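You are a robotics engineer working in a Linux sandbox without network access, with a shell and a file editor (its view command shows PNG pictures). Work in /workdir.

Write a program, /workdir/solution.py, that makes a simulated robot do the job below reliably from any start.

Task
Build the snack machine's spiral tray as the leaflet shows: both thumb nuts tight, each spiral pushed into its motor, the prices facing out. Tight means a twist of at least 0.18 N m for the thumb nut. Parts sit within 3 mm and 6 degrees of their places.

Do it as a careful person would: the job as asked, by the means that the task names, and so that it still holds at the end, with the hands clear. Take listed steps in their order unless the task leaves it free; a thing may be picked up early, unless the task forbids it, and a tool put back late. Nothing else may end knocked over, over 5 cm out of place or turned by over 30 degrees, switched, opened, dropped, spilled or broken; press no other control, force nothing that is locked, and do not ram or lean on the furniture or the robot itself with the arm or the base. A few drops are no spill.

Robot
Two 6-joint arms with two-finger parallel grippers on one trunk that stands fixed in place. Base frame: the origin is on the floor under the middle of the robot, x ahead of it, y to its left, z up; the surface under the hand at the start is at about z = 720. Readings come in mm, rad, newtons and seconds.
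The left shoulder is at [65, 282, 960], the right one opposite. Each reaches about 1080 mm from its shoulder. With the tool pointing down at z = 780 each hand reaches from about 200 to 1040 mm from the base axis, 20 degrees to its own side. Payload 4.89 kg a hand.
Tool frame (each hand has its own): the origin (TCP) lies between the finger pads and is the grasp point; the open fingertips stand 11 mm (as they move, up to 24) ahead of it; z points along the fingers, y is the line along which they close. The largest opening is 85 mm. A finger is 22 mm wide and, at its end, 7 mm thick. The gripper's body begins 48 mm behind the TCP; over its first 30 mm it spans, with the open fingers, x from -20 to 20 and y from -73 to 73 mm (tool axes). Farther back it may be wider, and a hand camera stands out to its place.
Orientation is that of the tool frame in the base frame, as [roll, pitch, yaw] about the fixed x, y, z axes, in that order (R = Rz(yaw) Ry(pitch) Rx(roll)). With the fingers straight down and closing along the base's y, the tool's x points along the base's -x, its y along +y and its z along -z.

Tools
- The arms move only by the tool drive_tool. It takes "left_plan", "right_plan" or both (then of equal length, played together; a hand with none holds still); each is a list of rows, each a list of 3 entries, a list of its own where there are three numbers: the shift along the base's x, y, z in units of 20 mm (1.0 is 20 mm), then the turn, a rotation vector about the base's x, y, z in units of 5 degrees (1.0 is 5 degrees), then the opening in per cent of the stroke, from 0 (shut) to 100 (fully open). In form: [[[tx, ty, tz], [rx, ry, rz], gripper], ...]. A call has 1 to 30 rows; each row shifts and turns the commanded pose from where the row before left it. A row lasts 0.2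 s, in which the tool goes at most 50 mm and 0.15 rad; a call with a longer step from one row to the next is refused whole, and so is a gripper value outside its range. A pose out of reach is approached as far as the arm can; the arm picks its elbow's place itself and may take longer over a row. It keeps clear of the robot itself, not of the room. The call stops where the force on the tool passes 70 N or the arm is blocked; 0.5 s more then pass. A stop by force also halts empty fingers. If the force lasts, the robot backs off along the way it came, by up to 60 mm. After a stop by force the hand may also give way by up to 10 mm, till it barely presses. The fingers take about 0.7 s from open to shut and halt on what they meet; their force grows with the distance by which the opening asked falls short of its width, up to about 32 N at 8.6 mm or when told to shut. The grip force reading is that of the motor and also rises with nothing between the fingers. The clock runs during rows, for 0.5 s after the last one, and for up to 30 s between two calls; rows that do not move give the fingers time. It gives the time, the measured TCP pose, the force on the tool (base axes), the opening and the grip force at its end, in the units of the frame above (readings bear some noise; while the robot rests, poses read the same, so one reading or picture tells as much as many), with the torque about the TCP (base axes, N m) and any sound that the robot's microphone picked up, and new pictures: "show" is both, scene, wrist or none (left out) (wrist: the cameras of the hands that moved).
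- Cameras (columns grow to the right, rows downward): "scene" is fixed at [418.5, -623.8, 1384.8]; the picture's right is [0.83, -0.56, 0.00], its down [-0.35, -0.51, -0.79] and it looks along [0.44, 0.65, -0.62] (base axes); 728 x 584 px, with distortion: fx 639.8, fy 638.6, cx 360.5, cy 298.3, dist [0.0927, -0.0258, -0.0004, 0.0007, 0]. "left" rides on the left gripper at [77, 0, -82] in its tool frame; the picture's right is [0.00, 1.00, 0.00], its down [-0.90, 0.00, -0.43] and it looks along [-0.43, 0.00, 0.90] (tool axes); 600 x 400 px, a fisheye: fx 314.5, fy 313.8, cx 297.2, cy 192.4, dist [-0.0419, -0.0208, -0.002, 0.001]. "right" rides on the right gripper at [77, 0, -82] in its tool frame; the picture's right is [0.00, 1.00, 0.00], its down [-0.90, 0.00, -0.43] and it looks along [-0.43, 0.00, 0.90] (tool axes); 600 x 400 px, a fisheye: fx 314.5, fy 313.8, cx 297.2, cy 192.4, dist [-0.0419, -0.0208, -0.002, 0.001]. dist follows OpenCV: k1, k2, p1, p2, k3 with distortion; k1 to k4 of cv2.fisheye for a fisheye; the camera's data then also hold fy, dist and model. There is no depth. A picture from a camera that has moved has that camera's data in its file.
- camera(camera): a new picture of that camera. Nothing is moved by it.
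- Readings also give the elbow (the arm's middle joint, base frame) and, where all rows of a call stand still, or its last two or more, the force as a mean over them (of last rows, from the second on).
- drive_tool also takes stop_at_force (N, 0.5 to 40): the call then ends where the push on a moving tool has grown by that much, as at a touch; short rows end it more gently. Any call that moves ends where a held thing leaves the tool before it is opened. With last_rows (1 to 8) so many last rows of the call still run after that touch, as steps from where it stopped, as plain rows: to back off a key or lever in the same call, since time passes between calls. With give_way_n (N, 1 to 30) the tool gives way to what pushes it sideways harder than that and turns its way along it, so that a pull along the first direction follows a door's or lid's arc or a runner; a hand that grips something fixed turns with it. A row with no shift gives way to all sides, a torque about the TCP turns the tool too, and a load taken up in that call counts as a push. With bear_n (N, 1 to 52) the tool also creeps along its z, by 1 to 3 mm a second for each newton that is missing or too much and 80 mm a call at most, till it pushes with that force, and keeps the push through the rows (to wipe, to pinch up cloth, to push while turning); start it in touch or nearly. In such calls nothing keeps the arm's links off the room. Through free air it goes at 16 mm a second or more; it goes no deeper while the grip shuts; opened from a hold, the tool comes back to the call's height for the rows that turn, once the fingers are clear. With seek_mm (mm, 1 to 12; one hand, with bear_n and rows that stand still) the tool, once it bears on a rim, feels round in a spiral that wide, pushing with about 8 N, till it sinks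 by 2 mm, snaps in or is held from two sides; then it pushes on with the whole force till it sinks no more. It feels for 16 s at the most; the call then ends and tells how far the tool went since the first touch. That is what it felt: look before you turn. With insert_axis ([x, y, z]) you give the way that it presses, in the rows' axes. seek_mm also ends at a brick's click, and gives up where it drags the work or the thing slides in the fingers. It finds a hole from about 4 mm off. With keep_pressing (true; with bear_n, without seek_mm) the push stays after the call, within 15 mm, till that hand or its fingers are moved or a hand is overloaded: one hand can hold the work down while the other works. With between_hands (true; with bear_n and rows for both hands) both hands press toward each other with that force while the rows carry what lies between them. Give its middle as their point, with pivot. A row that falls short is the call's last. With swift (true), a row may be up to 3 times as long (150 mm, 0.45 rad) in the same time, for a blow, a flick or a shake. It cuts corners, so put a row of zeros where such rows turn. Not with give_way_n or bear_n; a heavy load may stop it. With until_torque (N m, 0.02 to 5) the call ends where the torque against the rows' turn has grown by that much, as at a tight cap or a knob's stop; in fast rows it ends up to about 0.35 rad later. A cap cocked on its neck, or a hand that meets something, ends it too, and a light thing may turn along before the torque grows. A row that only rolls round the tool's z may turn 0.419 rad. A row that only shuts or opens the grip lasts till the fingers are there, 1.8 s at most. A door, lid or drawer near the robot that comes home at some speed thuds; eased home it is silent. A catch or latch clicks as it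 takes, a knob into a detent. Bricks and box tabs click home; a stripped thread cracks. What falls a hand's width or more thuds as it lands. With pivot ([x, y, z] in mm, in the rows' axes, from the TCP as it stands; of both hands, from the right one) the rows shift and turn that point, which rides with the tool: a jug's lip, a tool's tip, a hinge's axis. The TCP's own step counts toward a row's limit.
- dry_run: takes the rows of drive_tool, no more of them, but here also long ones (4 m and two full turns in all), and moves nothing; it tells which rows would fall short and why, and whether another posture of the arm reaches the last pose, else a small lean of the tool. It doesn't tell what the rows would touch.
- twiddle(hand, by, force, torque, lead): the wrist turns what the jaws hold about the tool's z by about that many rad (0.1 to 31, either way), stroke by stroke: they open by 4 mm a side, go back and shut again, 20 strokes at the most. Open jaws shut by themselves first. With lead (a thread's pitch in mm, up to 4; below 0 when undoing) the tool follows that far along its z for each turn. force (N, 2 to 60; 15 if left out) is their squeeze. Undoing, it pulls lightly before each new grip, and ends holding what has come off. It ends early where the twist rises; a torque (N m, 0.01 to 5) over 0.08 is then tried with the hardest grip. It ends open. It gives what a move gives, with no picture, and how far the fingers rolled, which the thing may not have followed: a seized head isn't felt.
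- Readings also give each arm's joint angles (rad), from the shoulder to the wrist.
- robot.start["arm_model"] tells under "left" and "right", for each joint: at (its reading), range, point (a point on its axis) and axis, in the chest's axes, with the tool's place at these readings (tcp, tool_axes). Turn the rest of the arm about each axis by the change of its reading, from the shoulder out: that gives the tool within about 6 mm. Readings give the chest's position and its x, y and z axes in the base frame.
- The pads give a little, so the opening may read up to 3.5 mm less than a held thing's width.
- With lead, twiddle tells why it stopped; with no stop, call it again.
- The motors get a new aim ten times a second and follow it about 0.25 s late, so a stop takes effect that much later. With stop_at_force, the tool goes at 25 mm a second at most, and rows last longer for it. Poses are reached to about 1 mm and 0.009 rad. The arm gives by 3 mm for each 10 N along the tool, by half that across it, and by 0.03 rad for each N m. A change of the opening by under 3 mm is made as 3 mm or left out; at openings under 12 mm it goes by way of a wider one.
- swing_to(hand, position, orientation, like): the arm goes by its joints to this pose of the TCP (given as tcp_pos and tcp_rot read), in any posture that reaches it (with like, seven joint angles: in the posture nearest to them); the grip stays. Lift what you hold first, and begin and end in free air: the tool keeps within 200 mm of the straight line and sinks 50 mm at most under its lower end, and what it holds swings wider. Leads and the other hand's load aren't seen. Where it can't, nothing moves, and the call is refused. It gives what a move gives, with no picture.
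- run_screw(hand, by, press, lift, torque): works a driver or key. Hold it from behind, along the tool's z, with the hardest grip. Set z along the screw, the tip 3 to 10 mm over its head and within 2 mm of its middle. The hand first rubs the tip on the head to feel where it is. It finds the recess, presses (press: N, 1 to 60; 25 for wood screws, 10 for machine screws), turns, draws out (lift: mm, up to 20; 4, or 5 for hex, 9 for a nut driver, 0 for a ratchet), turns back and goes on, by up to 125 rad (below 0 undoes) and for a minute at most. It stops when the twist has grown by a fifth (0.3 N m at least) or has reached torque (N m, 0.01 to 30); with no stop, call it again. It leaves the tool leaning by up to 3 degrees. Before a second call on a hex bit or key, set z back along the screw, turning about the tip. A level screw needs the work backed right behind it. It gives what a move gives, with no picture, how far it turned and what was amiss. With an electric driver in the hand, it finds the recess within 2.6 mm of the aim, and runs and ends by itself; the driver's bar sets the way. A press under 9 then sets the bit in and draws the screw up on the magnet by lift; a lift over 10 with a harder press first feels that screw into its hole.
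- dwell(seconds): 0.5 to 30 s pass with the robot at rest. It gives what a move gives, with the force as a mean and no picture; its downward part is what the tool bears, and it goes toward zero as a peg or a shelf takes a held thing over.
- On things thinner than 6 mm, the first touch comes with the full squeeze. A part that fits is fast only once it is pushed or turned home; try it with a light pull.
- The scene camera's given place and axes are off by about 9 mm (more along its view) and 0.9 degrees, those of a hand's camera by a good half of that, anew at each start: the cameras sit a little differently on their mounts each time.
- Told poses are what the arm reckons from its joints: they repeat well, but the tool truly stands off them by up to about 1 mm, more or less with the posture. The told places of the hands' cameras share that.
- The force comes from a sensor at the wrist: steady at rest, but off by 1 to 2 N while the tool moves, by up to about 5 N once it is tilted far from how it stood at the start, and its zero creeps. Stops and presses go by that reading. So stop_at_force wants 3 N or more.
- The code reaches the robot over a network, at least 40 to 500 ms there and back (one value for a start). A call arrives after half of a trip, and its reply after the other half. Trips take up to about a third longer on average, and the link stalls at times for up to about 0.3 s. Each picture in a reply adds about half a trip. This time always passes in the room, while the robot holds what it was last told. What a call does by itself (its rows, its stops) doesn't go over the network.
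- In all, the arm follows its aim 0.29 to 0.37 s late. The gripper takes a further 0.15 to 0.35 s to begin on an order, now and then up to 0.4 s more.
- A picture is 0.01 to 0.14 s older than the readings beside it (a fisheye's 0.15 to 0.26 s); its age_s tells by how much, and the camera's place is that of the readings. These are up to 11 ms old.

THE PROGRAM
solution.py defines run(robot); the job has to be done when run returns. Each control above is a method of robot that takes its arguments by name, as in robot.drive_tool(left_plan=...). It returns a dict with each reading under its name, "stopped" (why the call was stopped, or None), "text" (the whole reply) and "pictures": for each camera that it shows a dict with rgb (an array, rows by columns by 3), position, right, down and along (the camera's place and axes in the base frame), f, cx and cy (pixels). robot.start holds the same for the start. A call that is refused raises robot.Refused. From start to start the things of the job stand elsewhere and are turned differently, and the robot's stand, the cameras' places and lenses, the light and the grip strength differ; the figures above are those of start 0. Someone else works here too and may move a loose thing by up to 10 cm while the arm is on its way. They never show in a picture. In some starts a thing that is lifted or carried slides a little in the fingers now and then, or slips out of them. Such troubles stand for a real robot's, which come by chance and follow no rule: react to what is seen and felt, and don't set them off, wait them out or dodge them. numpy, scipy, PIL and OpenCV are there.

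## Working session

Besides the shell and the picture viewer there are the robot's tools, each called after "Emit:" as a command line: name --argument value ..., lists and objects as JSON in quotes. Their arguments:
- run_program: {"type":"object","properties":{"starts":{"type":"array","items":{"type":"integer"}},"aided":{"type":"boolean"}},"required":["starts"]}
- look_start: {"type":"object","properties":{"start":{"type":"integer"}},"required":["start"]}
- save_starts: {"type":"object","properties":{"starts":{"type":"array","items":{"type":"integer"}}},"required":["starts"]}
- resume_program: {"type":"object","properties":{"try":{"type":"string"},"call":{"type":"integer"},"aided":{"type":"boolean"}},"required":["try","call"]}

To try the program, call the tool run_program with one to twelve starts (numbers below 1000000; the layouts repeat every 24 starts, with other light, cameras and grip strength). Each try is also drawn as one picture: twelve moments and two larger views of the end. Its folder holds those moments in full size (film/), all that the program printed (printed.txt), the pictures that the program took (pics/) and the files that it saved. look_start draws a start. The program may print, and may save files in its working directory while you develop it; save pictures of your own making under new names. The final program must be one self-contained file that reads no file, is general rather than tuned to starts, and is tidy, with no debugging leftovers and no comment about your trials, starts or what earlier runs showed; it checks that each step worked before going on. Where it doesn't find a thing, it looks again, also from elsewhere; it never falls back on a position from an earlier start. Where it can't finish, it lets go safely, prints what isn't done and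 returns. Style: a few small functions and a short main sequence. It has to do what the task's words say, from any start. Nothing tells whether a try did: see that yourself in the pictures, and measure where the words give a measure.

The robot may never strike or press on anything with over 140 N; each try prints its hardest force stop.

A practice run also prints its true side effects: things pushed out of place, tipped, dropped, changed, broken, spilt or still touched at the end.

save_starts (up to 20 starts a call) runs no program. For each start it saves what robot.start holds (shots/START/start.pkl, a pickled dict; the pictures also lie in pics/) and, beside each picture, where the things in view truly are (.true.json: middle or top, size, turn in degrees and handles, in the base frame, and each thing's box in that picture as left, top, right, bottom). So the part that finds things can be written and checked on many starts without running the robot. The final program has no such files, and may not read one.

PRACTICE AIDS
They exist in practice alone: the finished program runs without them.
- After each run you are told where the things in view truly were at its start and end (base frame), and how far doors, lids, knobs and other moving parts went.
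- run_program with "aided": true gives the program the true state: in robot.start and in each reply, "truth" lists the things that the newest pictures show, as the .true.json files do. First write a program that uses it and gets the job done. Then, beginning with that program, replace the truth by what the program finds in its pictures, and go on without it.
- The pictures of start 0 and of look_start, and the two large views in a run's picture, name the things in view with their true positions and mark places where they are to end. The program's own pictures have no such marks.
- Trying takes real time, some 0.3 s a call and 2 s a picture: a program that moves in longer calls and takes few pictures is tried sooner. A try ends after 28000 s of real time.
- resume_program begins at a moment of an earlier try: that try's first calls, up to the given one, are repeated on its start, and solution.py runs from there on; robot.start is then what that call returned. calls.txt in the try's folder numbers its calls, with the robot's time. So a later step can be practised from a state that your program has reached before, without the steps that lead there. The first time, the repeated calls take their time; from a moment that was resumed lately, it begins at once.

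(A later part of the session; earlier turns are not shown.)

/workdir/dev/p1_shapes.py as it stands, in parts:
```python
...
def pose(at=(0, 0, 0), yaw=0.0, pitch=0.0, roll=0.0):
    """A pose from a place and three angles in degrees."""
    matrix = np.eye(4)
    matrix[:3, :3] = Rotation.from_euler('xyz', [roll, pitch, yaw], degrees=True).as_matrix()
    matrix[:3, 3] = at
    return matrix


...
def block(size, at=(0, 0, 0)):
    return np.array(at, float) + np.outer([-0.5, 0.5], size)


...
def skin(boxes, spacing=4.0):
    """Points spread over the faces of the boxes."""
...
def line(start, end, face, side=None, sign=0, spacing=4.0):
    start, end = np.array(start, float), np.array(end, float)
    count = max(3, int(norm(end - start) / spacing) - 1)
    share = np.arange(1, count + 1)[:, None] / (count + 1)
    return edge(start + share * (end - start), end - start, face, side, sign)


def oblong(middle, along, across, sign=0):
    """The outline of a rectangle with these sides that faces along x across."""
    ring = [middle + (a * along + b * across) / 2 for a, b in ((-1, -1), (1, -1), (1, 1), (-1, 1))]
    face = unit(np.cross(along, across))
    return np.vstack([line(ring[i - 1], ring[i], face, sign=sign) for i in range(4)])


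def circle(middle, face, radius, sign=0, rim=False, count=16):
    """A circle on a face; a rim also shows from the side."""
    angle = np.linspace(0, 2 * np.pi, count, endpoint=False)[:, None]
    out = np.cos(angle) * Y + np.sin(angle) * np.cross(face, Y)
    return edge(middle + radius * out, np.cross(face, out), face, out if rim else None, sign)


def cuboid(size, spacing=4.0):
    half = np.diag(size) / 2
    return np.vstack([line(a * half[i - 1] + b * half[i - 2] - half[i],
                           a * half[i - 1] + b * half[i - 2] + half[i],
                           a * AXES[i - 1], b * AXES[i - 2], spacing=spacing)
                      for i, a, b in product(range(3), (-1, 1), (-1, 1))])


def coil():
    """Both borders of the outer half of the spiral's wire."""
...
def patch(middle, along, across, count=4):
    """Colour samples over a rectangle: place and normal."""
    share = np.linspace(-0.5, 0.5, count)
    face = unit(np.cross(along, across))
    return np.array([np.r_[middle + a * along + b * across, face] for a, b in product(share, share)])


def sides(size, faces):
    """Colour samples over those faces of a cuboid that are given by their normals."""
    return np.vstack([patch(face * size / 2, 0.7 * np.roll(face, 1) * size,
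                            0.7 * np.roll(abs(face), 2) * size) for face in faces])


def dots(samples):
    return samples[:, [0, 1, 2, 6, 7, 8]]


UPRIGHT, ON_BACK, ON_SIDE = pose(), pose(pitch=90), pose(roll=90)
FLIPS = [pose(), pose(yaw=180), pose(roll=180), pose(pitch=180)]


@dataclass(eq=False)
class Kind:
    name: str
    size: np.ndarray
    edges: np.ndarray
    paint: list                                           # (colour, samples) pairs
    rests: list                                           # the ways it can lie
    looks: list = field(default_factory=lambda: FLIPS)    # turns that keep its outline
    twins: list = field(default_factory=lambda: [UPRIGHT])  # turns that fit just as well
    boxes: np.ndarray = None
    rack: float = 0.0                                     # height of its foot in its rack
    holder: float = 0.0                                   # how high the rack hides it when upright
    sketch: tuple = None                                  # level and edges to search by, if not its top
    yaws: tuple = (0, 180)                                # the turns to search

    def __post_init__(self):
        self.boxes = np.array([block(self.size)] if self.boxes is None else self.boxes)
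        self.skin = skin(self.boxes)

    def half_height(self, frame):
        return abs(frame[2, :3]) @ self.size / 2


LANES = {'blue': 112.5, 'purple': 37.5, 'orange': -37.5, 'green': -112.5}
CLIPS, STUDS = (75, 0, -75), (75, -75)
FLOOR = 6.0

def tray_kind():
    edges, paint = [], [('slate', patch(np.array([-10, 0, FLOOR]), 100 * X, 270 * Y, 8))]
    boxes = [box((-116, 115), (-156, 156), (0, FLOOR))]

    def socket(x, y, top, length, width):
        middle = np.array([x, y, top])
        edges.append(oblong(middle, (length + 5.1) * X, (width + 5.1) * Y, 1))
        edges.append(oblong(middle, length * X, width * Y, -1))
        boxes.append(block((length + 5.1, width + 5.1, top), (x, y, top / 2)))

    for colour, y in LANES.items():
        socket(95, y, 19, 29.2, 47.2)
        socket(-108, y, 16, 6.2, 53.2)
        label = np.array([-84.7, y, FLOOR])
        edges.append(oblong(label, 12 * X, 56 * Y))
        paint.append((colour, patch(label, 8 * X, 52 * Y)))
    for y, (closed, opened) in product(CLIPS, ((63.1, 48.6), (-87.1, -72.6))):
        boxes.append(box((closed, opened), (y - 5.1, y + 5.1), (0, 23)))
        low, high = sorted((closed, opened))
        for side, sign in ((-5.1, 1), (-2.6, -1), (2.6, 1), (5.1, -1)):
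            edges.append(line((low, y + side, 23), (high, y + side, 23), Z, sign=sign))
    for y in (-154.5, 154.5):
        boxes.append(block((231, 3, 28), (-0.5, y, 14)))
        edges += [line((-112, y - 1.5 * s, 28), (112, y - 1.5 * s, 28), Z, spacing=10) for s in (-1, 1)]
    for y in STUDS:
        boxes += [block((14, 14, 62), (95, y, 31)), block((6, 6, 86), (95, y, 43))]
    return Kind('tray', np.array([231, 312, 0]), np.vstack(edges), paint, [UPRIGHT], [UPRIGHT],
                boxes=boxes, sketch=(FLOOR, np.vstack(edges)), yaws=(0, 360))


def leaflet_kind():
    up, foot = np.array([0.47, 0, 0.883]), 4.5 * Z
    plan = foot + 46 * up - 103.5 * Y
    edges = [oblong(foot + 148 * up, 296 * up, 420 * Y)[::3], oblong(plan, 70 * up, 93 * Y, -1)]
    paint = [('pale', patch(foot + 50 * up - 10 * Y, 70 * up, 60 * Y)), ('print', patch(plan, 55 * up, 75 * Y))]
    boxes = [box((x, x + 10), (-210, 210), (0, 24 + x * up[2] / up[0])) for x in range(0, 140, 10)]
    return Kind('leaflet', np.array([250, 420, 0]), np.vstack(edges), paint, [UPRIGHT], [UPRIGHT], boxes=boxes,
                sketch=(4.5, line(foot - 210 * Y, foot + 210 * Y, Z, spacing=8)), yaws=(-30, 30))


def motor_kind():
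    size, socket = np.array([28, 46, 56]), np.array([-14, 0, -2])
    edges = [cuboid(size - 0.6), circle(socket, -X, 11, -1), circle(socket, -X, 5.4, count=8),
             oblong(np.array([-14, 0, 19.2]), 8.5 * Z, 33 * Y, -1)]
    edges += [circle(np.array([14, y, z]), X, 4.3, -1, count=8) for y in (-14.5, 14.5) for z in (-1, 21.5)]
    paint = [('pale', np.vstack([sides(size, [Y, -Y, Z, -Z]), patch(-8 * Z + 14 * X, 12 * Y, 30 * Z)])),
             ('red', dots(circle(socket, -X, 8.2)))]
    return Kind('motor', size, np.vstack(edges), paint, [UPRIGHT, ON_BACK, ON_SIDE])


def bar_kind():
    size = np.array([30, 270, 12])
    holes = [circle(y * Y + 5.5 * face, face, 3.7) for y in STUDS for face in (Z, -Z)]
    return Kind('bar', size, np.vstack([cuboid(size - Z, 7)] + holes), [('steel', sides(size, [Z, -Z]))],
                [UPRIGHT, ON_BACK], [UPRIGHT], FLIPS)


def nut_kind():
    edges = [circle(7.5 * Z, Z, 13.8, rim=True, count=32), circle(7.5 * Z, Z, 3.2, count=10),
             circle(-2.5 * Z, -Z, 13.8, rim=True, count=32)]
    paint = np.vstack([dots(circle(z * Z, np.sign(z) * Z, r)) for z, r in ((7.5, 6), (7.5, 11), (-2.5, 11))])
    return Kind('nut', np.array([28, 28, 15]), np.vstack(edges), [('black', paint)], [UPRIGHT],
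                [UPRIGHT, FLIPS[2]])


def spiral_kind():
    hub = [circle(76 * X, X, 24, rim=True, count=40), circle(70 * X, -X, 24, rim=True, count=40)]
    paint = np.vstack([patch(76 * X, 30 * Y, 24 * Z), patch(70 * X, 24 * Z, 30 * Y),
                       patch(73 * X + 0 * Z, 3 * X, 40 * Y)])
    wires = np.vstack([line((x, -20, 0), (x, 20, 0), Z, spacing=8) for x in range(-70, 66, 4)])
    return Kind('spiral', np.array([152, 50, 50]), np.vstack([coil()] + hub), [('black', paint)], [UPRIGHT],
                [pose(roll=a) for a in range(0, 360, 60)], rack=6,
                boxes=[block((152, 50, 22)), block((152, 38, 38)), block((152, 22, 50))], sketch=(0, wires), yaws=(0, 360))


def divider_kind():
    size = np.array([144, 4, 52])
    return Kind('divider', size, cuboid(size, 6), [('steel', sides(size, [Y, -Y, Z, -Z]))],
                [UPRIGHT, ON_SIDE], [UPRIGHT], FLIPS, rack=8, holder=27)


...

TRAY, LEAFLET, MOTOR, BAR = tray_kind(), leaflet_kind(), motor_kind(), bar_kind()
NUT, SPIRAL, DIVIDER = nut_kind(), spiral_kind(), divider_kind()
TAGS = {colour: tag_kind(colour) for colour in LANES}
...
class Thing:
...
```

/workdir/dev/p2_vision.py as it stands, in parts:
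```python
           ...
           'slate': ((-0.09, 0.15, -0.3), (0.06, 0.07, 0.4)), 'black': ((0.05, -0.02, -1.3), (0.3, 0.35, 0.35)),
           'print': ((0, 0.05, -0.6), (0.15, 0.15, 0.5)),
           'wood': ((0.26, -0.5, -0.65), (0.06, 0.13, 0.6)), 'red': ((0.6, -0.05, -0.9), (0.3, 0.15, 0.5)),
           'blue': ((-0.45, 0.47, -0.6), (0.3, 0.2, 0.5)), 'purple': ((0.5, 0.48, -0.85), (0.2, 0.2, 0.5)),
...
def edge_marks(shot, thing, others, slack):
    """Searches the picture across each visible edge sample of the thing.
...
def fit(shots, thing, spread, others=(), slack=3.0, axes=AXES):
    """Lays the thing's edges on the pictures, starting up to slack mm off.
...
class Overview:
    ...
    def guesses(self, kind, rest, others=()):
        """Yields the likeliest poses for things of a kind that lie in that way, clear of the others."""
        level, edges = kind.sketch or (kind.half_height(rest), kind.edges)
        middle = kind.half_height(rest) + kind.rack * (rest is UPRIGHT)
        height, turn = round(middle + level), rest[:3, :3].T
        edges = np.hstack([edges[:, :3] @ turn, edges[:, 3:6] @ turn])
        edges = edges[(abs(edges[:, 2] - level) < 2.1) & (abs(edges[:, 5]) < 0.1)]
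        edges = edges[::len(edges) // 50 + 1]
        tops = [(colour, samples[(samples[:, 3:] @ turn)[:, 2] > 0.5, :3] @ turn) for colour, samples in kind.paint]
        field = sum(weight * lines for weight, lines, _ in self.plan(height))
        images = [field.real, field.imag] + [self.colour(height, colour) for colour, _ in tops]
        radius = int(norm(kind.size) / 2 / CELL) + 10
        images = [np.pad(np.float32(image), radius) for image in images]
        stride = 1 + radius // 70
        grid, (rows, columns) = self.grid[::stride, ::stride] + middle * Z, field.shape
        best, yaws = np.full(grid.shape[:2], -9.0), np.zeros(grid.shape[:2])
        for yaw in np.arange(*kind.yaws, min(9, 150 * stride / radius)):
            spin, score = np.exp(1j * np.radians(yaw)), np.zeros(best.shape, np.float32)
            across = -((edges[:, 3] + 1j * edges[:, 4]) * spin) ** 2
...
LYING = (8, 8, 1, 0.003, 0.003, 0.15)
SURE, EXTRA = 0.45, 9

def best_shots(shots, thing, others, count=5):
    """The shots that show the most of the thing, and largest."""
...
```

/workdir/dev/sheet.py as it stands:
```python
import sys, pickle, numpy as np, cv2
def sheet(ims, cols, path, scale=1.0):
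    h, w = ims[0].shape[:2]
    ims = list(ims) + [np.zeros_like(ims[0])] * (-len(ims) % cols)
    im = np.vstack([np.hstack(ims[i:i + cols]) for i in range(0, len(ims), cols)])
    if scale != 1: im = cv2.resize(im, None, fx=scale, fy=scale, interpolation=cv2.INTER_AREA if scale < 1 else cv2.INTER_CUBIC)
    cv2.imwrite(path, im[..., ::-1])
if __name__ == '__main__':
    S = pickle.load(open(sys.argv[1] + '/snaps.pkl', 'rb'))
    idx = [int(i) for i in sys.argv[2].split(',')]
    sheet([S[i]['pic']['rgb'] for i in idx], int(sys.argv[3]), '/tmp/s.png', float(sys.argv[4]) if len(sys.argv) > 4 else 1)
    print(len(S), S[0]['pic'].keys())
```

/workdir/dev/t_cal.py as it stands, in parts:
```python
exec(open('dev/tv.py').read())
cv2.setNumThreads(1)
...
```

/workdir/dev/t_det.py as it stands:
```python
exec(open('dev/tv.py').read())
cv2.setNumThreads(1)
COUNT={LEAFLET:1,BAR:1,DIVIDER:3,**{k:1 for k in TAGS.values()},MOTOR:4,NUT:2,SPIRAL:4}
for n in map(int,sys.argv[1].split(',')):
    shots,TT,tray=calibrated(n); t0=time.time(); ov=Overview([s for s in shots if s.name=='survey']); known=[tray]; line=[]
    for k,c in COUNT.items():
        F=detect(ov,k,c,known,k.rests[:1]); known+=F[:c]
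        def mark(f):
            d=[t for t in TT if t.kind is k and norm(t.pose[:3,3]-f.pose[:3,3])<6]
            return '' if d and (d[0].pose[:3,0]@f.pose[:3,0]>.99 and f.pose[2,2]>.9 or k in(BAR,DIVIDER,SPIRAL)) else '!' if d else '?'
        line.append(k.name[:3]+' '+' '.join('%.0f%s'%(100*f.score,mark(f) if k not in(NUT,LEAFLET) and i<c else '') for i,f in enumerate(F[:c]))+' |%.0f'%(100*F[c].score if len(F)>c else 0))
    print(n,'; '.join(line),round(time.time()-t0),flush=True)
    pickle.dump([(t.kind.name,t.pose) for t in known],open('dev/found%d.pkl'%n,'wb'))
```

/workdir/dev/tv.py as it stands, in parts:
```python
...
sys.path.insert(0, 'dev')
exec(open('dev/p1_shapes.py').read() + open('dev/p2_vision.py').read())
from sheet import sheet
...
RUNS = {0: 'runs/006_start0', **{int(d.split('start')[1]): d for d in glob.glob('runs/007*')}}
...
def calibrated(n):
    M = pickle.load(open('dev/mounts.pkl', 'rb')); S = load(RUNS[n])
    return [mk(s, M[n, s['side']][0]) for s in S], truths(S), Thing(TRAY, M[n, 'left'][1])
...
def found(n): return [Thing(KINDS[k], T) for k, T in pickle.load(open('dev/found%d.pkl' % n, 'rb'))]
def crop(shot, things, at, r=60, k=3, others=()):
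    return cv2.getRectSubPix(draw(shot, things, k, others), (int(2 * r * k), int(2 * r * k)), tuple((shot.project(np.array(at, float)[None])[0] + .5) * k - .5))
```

```bash
cd /workdir && python - <<'E'
exec(open('dev/tv.py').read())
import collections, copy
def offsets(kind,groups):
    # residual per group: weighted LSQ of shift (in part frame) with pose fixed at nominal z
    A=collections.defaultdict(lambda:[np.zeros((3,3)),np.zeros(3),0,0])
    for n in sorted(RUNS):
        shots,TT,tray=calibrated(n); F=found(n)
        for t in F:
            if t.kind.name[-3:]!=kind: continue
            tt=[x for x in TT if x.kind is t.kind and norm(x.pose[:3,3]-t.pose[:3,3])<5]
            if not tt or tt[0].pose[:3,0]@t.pose[:3,0]<.99: continue
            o=[f for f in F if f is not t]; S=best_shots(shots,t,o,7)
            t.pose[2,3]=tt[0].pose[2,3]; t,_=fit(S,t,(8,8,.01,.003,.003,.1),o,2)
            for g,sel in groups.items():
                k=copy.copy(t.kind); k.edges=t.kind.edges[sel(t.kind.edges)]
                for s in S:
                    m=edge_marks(s,Thing(k,t.pose),o,2.0)
                    if m is None: continue
                    mo,pl,st,sc=m; w=st*np.exp(-.5*(pl/2.5)**2); i=w.argmax(1); r=np.arange(len(i)); ww=w[r,i]
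                    J=mo[:,:3]@t.pose[:3,:3]; A[g][0]+=J.T*ww@J; A[g][1]+=J.T@(ww*pl[r,i]); A[g][2]+=ww.sum(); A[g][3]+=len(ww)
    for g,(M,v,w,c) in A.items(): print(kind,g,np.linalg.solve(M+np.eye(3)*.003*np.trace(M),v),round(w/c,2),c)
e=lambda a,b:abs(a-b)<.05
offsets('tor',{'top+x':lambda E:e(E[:,2],27.7)&e(E[:,0],13.7),'top-x':lambda E:e(E[:,2],27.7)&e(E[:,0],-13.7),'top+y':lambda E:e(E[:,2],27.7)&e(E[:,1],22.7),'top-y':lambda E:e(E[:,2],27.7)&e(E[:,1],-22.7),
 'bot+x':lambda E:e(E[:,2],-27.7)&e(E[:,0],13.7),'bot+y':lambda E:e(E[:,2],-27.7)&e(E[:,1],22.7),'vert++':lambda E:e(E[:,1],22.7)&e(E[:,0],13.7),'vert--':lambda E:e(E[:,1],-22.7)&e(E[:,0],-13.7),
 'ring':lambda E:e(E[:,0],-14)&(E[:,2]<12)&(E[:,12]==-1),'hole':lambda E:e(E[:,0],-14)&(E[:,12]==0),'label':lambda E:e(E[:,0],-14)&(E[:,2]>12),'screwhi':lambda E:e(E[:,0],14)&(E[:,2]>12),'screwlo':lambda E:e(E[:,0],14)&(E[:,2]<12)})
offsets('tag',{'top+x':lambda E:e(E[:,2],16)&e(E[:,0],2.5),'top-x':lambda E:e(E[:,2],16)&e(E[:,0],-2.5),'top+y':lambda E:e(E[:,2],16)&e(E[:,1],26),'vert++':lambda E:e(E[:,1],26)&e(E[:,0],2.5),'vert--':lambda E:e(E[:,1],-26)&e(E[:,0],-2.5),
 'labtop':lambda E:e(E[:,2],14)&(E[:,12]==1),'labbot':lambda E:e(E[:,2],-4)&(E[:,12]==1),'lab+y':lambda E:e(E[:,1],22)&(E[:,12]==1),'lab-y':lambda E:e(E[:,1],-22)&(E[:,12]==1)})
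ims=[]
for n in (13,3):
    shots,TT,tray=calibrated(n); F=found(n)
    for t in [f for f in F if f.kind is MOTOR][:2]+[f for f in F if f.kind is TAGS['blue']]:
        for s in best_shots(shots,t,[f for f in F if f is not t],2): ims.append(crop(s,[],t.pose[:3,3],37.5,4))
sheet(ims,6,'/tmp/s.png')
E
```

```text
tor top+x [ 0.1  -0.   -0.91] 0.92 2839
tor top-x [-0.48  0.   -1.51] 0.87 2868
tor top+y [ 0.   -0.02 -0.99] 0.92 1417
tor top-y [-0.   -0.1  -1.01] 0.92 1416
tor bot+x [-0.4   0.    0.25] 0.77 1193
tor bot+y [-0.   -0.38 -0.21] 0.74 604
tor vert++ [-0.4  -0.46 -0.  ] 0.81 2172
tor vert-- [ 0.41  0.32 -0.  ] 0.82 2600
tor ring [-0.08  0.04 -0.88] 0.94 2337
tor hole [-0.08  0.03 -0.34] 0.89 1170
tor label [-0.04  0.13 -0.12] 0.97 2758
tor screwhi [-0.02  0.04 -1.25] 0.89 1770
tor screwlo [ 0.14  0.05 -2.19] 0.84 1852
tag top+x [ 0.3  -0.   -0.72] 0.97 3000
tag top-x [ 0.21  0.   -1.24] 0.94 3002
tag top+y [-0.   -0.32 -0.88] 0.91 736
tag vert++ [-0.06 -0.6  -0.  ] 0.93 589
tag vert-- [ 0.23  0.01 -0.  ] 0.91 1184
tag labtop [0.4  0.   0.41] 0.94 2293
tag labbot [-0.25 -0.    0.43] 0.98 2327
tag lab+y [0.63 0.58 0.  ] 0.95 693
tag lab-y [ 0.46 -0.56 -0.  ] 0.93 670
```

View /tmp/s.png

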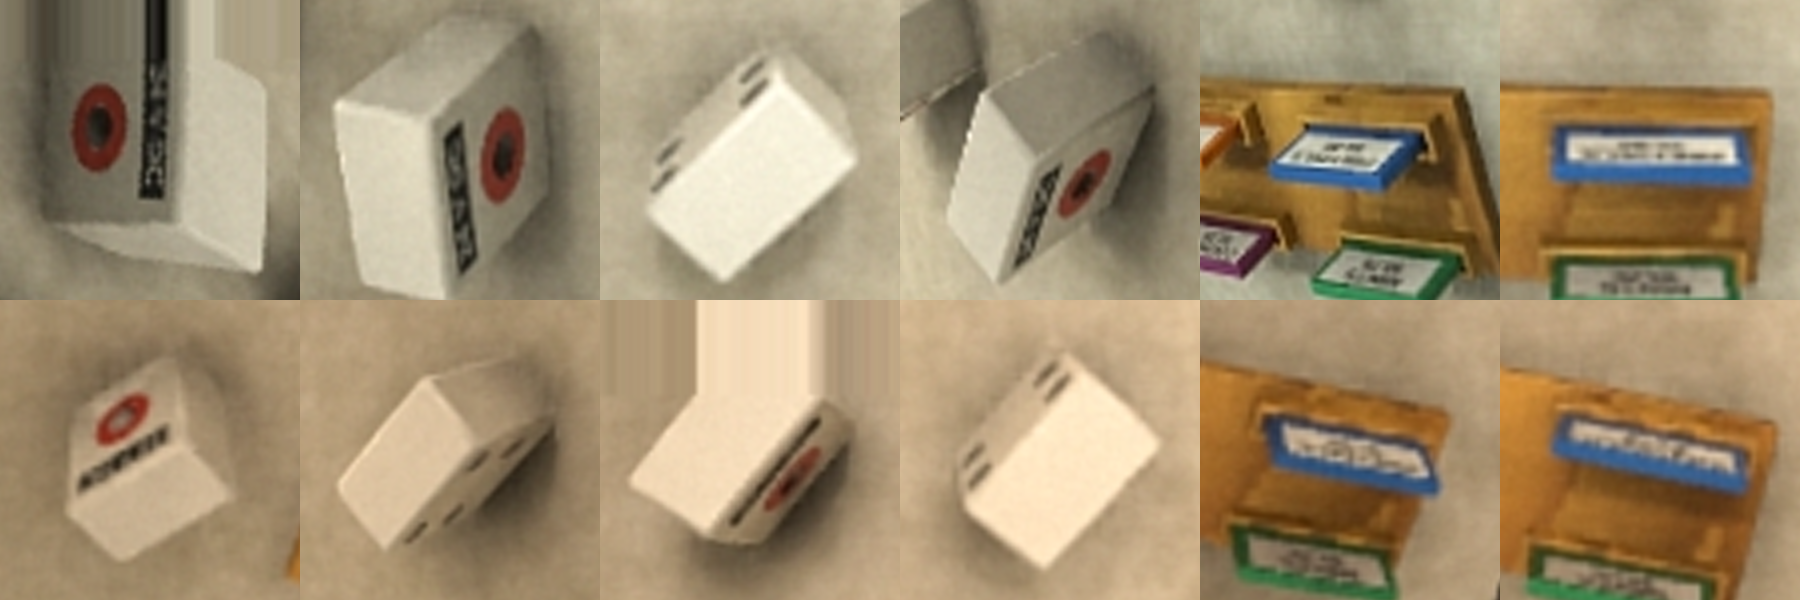

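```bash
cd /workdir && python - <<'E'
s=open('dev/p1_shapes.py').read()
a=s.index('@dataclass(eq=False)\nclass Kind'); b=s.index("LANES = {")
s=s[:a]+'''@dataclass(eq=False)
class Kind:
    name: str
    size: np.ndarray
    edges: np.ndarray
    paint: list               # (colour, samples) pairs
    rests: tuple = (UPRIGHT,)  # the ways it can lie
    looks: tuple = FLIPS      # poses that are easily mistaken for each other
    twins: tuple = (UPRIGHT,)  # turns in which it fits just as well
    boxes: np.ndarray = None  # the room it takes, if not its size
    sketch: tuple = None      # level and edges to search by, if not those of its top
    yaws: tuple = (0, 180)    # the turns to search
    rack: float = 0.0         # height of its foot in its rack
    holder: float = 0.0       # how high a rack or slot hides it when upright
    bites: tuple = ()         # how far the fingers may reach down it, best first
    depth: float = 0.0        # how far it sinks into its seat

    def __post_init__(self):
        self.boxes = np.array([block(self.size)] if self.boxes is None else self.boxes)
        self.skin = skin(self.boxes, 3 if len(self.boxes) < 4 else 4 if self.size[1] < 400 else 14)

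    def half_height(self, frame):
        return abs(frame[2, :3]) @ self.size / 2


'''+s[b:]
s=s.replace("FLIPS = [pose(), pose(yaw=180), pose(roll=180), pose(pitch=180)]","FLIPS = UPRIGHT, pose(yaw=180), pose(roll=180), pose(pitch=180)")
s=s.replace("np.vstack(edges), paint, [UPRIGHT], [UPRIGHT],\n                boxes=boxes, sketch=(FLOOR","np.vstack(edges), paint, looks=(UPRIGHT,),\n                boxes=boxes, sketch=(FLOOR")
s=s.replace('''np.vstack(edges), paint, [UPRIGHT], [UPRIGHT], boxes=boxes,
                sketch=(4.5,''','''np.vstack(edges), paint, boxes=boxes,
                looks=[pose(y * Y) for y in range(-60, 61, 10)],
                sketch=(4.5,''')
a=s.index('def motor_kind'); b=s.index("TRAY, LEAFLET, MOTOR, BAR =")
s=s[:a]+'''def motor_kind():
    size, socket = np.array([28, 46, 56]), np.array([-14, 0, -2.8])
    edges = [cuboid(size - 1.5), circle(socket, -X, 11, -1), circle(socket, -X, 5.4, count=8),
             oblong(np.array([-14, 0, 19.1]), 8.5 * Z, 33 * Y, -1)]
    edges += [circle(np.array([14, y, z]), X, 4.3, -1, count=8) for y in (-14.5, 14.5) for z in (-3.2, 20.2)]
    paint = [('pale', sides(size, [Y, -Y, Z, -Z])), ('red', dots(circle(socket, -X, 8.2))),
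             ('pale', dots(circle(socket + 28 * X, X, 7)))]
    return Kind('motor', size, np.vstack(edges), paint, (UPRIGHT, ON_BACK, ON_SIDE), bites=(26, 16), depth=13)


def bar_kind():
    size = np.array([30, 270, 12])
    holes = [circle(y * Y + 5.5 * face, face, 3.7) for y in STUDS for face in (Z, -Z)]
    return Kind('bar', size, np.vstack([cuboid(size - Z, 7)] + holes), [('steel', sides(size, [Z, -Z]))],
                (UPRIGHT, ON_BACK), (UPRIGHT,), FLIPS, bites=(9.5,), depth=24)


def nut_kind():
    edges = [circle(7.5 * Z, Z, 13.8, rim=True, count=32), circle(7.5 * Z, Z, 3.2, count=10),
             circle(-2.5 * Z, -Z, 13.8, rim=True, count=32)]
    paint = [dots(circle(z * Z, np.sign(z) * Z, r)) for z, r in ((7.5, 6), (7.5, 11), (-2.5, 11))]
    return Kind('nut', np.array([28, 28, 15]), np.vstack(edges), [('black', np.vstack(paint))],
                looks=FLIPS[::2], twins=[pose(yaw=a) for a in range(0, 360, 45)], yaws=(0, 1),
                bites=(11,), depth=6)


def spiral_kind():
    hub = [circle(76 * X, X, 24, rim=True, count=40), circle(70 * X, -X, 24, rim=True, count=40)]
    paint = np.vstack([patch(76 * X, 30 * Y, 24 * Z), patch(70 * X, 24 * Z, 30 * Y), patch(73 * X, 3 * X, 40 * Y)])
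    wires = np.vstack([line((x, -20, 0), (x, 20, 0), Z, spacing=8) for x in range(-70, 66, 4)])
    looks = [pose(76 * X, yaw) @ pose(-76 * X, roll=roll) for yaw in (0, -8, 8) for roll in range(0, 360, 90)]
    kind = Kind('spiral', np.array([152, 50, 50]), np.vstack([coil()] + hub), [('black', paint)], looks=looks,
                boxes=[block((152, 50, 22)), block((152, 38, 38)), block((152, 22, 50))],
                sketch=(0, wires), yaws=(0, 360), rack=6, bites=(31, 28))
    kind.skin = np.vstack([circle(x * X, X, 25 if x < 77 else 4.5, count=40)[:, :3] for x in range(-76, 93, 4)])
    return kind


def divider_kind():
    size = np.array([144, 4, 52])
    return Kind('divider', size, cuboid(size - 0.8 * Z, 6), [('steel', sides(size, [Y, -Y, Z, -Z]))],
                (UPRIGHT, ON_SIDE), (UPRIGHT,), FLIPS, rack=8, holder=27, bites=(14, 10), depth=17)


def tag_kind(colour):
    size, label = np.array([5, 52, 32]), np.array([-2.5, 0, 5.4])
    edges = [cuboid(size - [0.2, 0.8, 1.6]), oblong(label, 18 * Z, 45 * Y, 1)]
    paint = [(colour, sides(size, [Y, -Y, Z, -Z])), ('label', patch(label, 12 * Z, 40 * Y)),
             (colour, patch(label + 5 * X, 40 * Y, 12 * Z))]
    return Kind(colour + ' tag', size, np.vstack(edges), paint, (UPRIGHT, ON_BACK),
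                rack=8, holder=19, bites=(16, 11), depth=10)


'''+s[b:]
s=s.replace('''    def half_height(self, frame):
        return abs(frame[2, :3]) @ self.size / 2
''','''    def half_height(self, frame):
        return 25 if self is SPIRAL else abs(frame[2, :3]) @ self.size / 2
''')
open('dev/p1_shapes.py','w').write(s)
s=open('dev/p2_vision.py').read()
s=s.replace("           'print': ((0, 0.05, -0.6), (0.15, 0.15, 0.5)),\n","           'print': ((0, 0.05, -0.6), (0.15, 0.15, 0.5)), 'label': ((0, 0.03, -0.35), (0.14, 0.14, 0.7)),\n")
s=s.replace("        return abs(frame","        return abs(frame")
s=s.replace("for colour, samples in kind.paint]\n        field","for colour, samples in kind.paint]\n        tops = [(colour, top) for colour, top in tops if len(top)]\n        field")
s=s.replace("LYING = (8, 8, 4, 0.003, 0.003, 0.15)\n\n\n","")
open('dev/p2_vision.py','w').write(s)
E
grep -n "LYING =" dev/p2_vision.py; sed -i 's/SURE, EXTRA = 0.45, 9/SURE, EXTRA = 0.48, 0/' dev/p2_vision.py
(python dev/t_det.py 0,1,2,3,4,9,10 > /tmp/a.txt 2>&1 & python dev/t_det.py 11,13,14,16,19,22 > /tmp/b.txt 2>&1; wait); cat /tmp/a.txt /tmp/b.txt
```

```text
202:LYING = (8, 8, 1, 0.003, 0.003, 0.15)
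0 lea 65 |0; bar 70 |0; div 71 68 64 |0; blu 70 |0; pur 67 |0; ora 65 |0; gre 73 |0; mot 62 61 59 48 |29; nut 65 63 |0; spi 62 61 55 54 |28 26
1 lea 62 |15; bar 68 |0; div 63 60 57 |0; blu 64 |0; pur 60 |0; ora 61 |0; gre 69? |0; mot 57 56 54 49 |0; nut 52 52 |0; spi 53 52 50 46 |31 35
2 lea 69 |0; bar 68 |0; div 61 60 59 |0; blu 66 |0; pur 64 |0; ora 63 |0; gre 68? |0; mot 63 63 62 54 |0; nut 62 60 |0; spi 58 50 49 48 |35 33
3 lea 70 |0; bar 77 |0; div 70 69 66 |0; blu 70 |0; pur 70 |0; ora 67 |0; gre 73? |0; mot 66 66 62 55 |0; nut 66 63 |0; spi 61 61 58 53 |29 20
4 lea 58 |15; bar 76 |0; div 72 66 61 |0; blu 70 |0; pur 69 |0; ora 66 |0; gre 70? |0; mot 64 63 63 63 |0; nut 70 68 |0; spi 68 65 61 59 |40 21
9 lea 65 |0; bar 71 |0; div 66 60 56 |0; blu 65 |0; pur 66 |0; ora 60 |0; gre 68? |0; mot 58 56 54 48 |29; nut 61 54 |0; spi 56 51 46 42 |36 36
10 lea 71 |13; bar 72 |0; div 74 70 64 |0; blu 68 |0; pur 63 |0; ora 63 |0; gre 71 |0; mot 58 56 53 50 |47; nut 60 56 |0; spi 66 63 55 54 |31 23
11 lea 71 |0; bar 74 |0; div 72 71 65 |0; blu 68 |0; pur 64 |0; ora 60 |0; gre 74? |0; mot 58 57 54 45 |32; nut 65 61 |0; spi 62 57 57 56 |0 25
13 lea 71 |0; bar 75 |0; div 74 67 67 |0; blu 71 |0; pur 68 |0; ora 69 |0; gre 74? |0; mot 67 66 66 65 |0; nut 60 56 |0; spi 65 64 59 51 |32 24
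14 lea 69 |0; bar 72 |0; div 65 64 60 |0; blu 68 |0; pur 61 |0; ora 60 |0; gre 71? |0; mot 59 55 52 49 |0; nut 60 52 |0; spi 65 65 58 55 |37 27
16 lea 69 |0; bar 73 |0; div 71 68 63 |0; blu 65 |0; pur 68 |0; ora 63 |0; gre 67? |0; mot 66 62 57 55 |0; nut 63 61 |0; spi 58 57 52 50 |0 20
19 lea 71 |0; bar 73 |0; div 73 69 67 |0; blu 70 |0; pur 70 |0; ora 68 |0; gre 73? |0; mot 67 63 62 59 |0; nut 72 69 |0; spi 63 60 57 51 |29 23
22 lea 61 |0; bar 65 |0; div 69 64 63 |0; blu 61 |0; pur 70 |0; ora 66 |0; gre 65? |0; mot 63 63 59 57 |0; nut 63 61 |0; spi 65 60 48 48 |39 31
```

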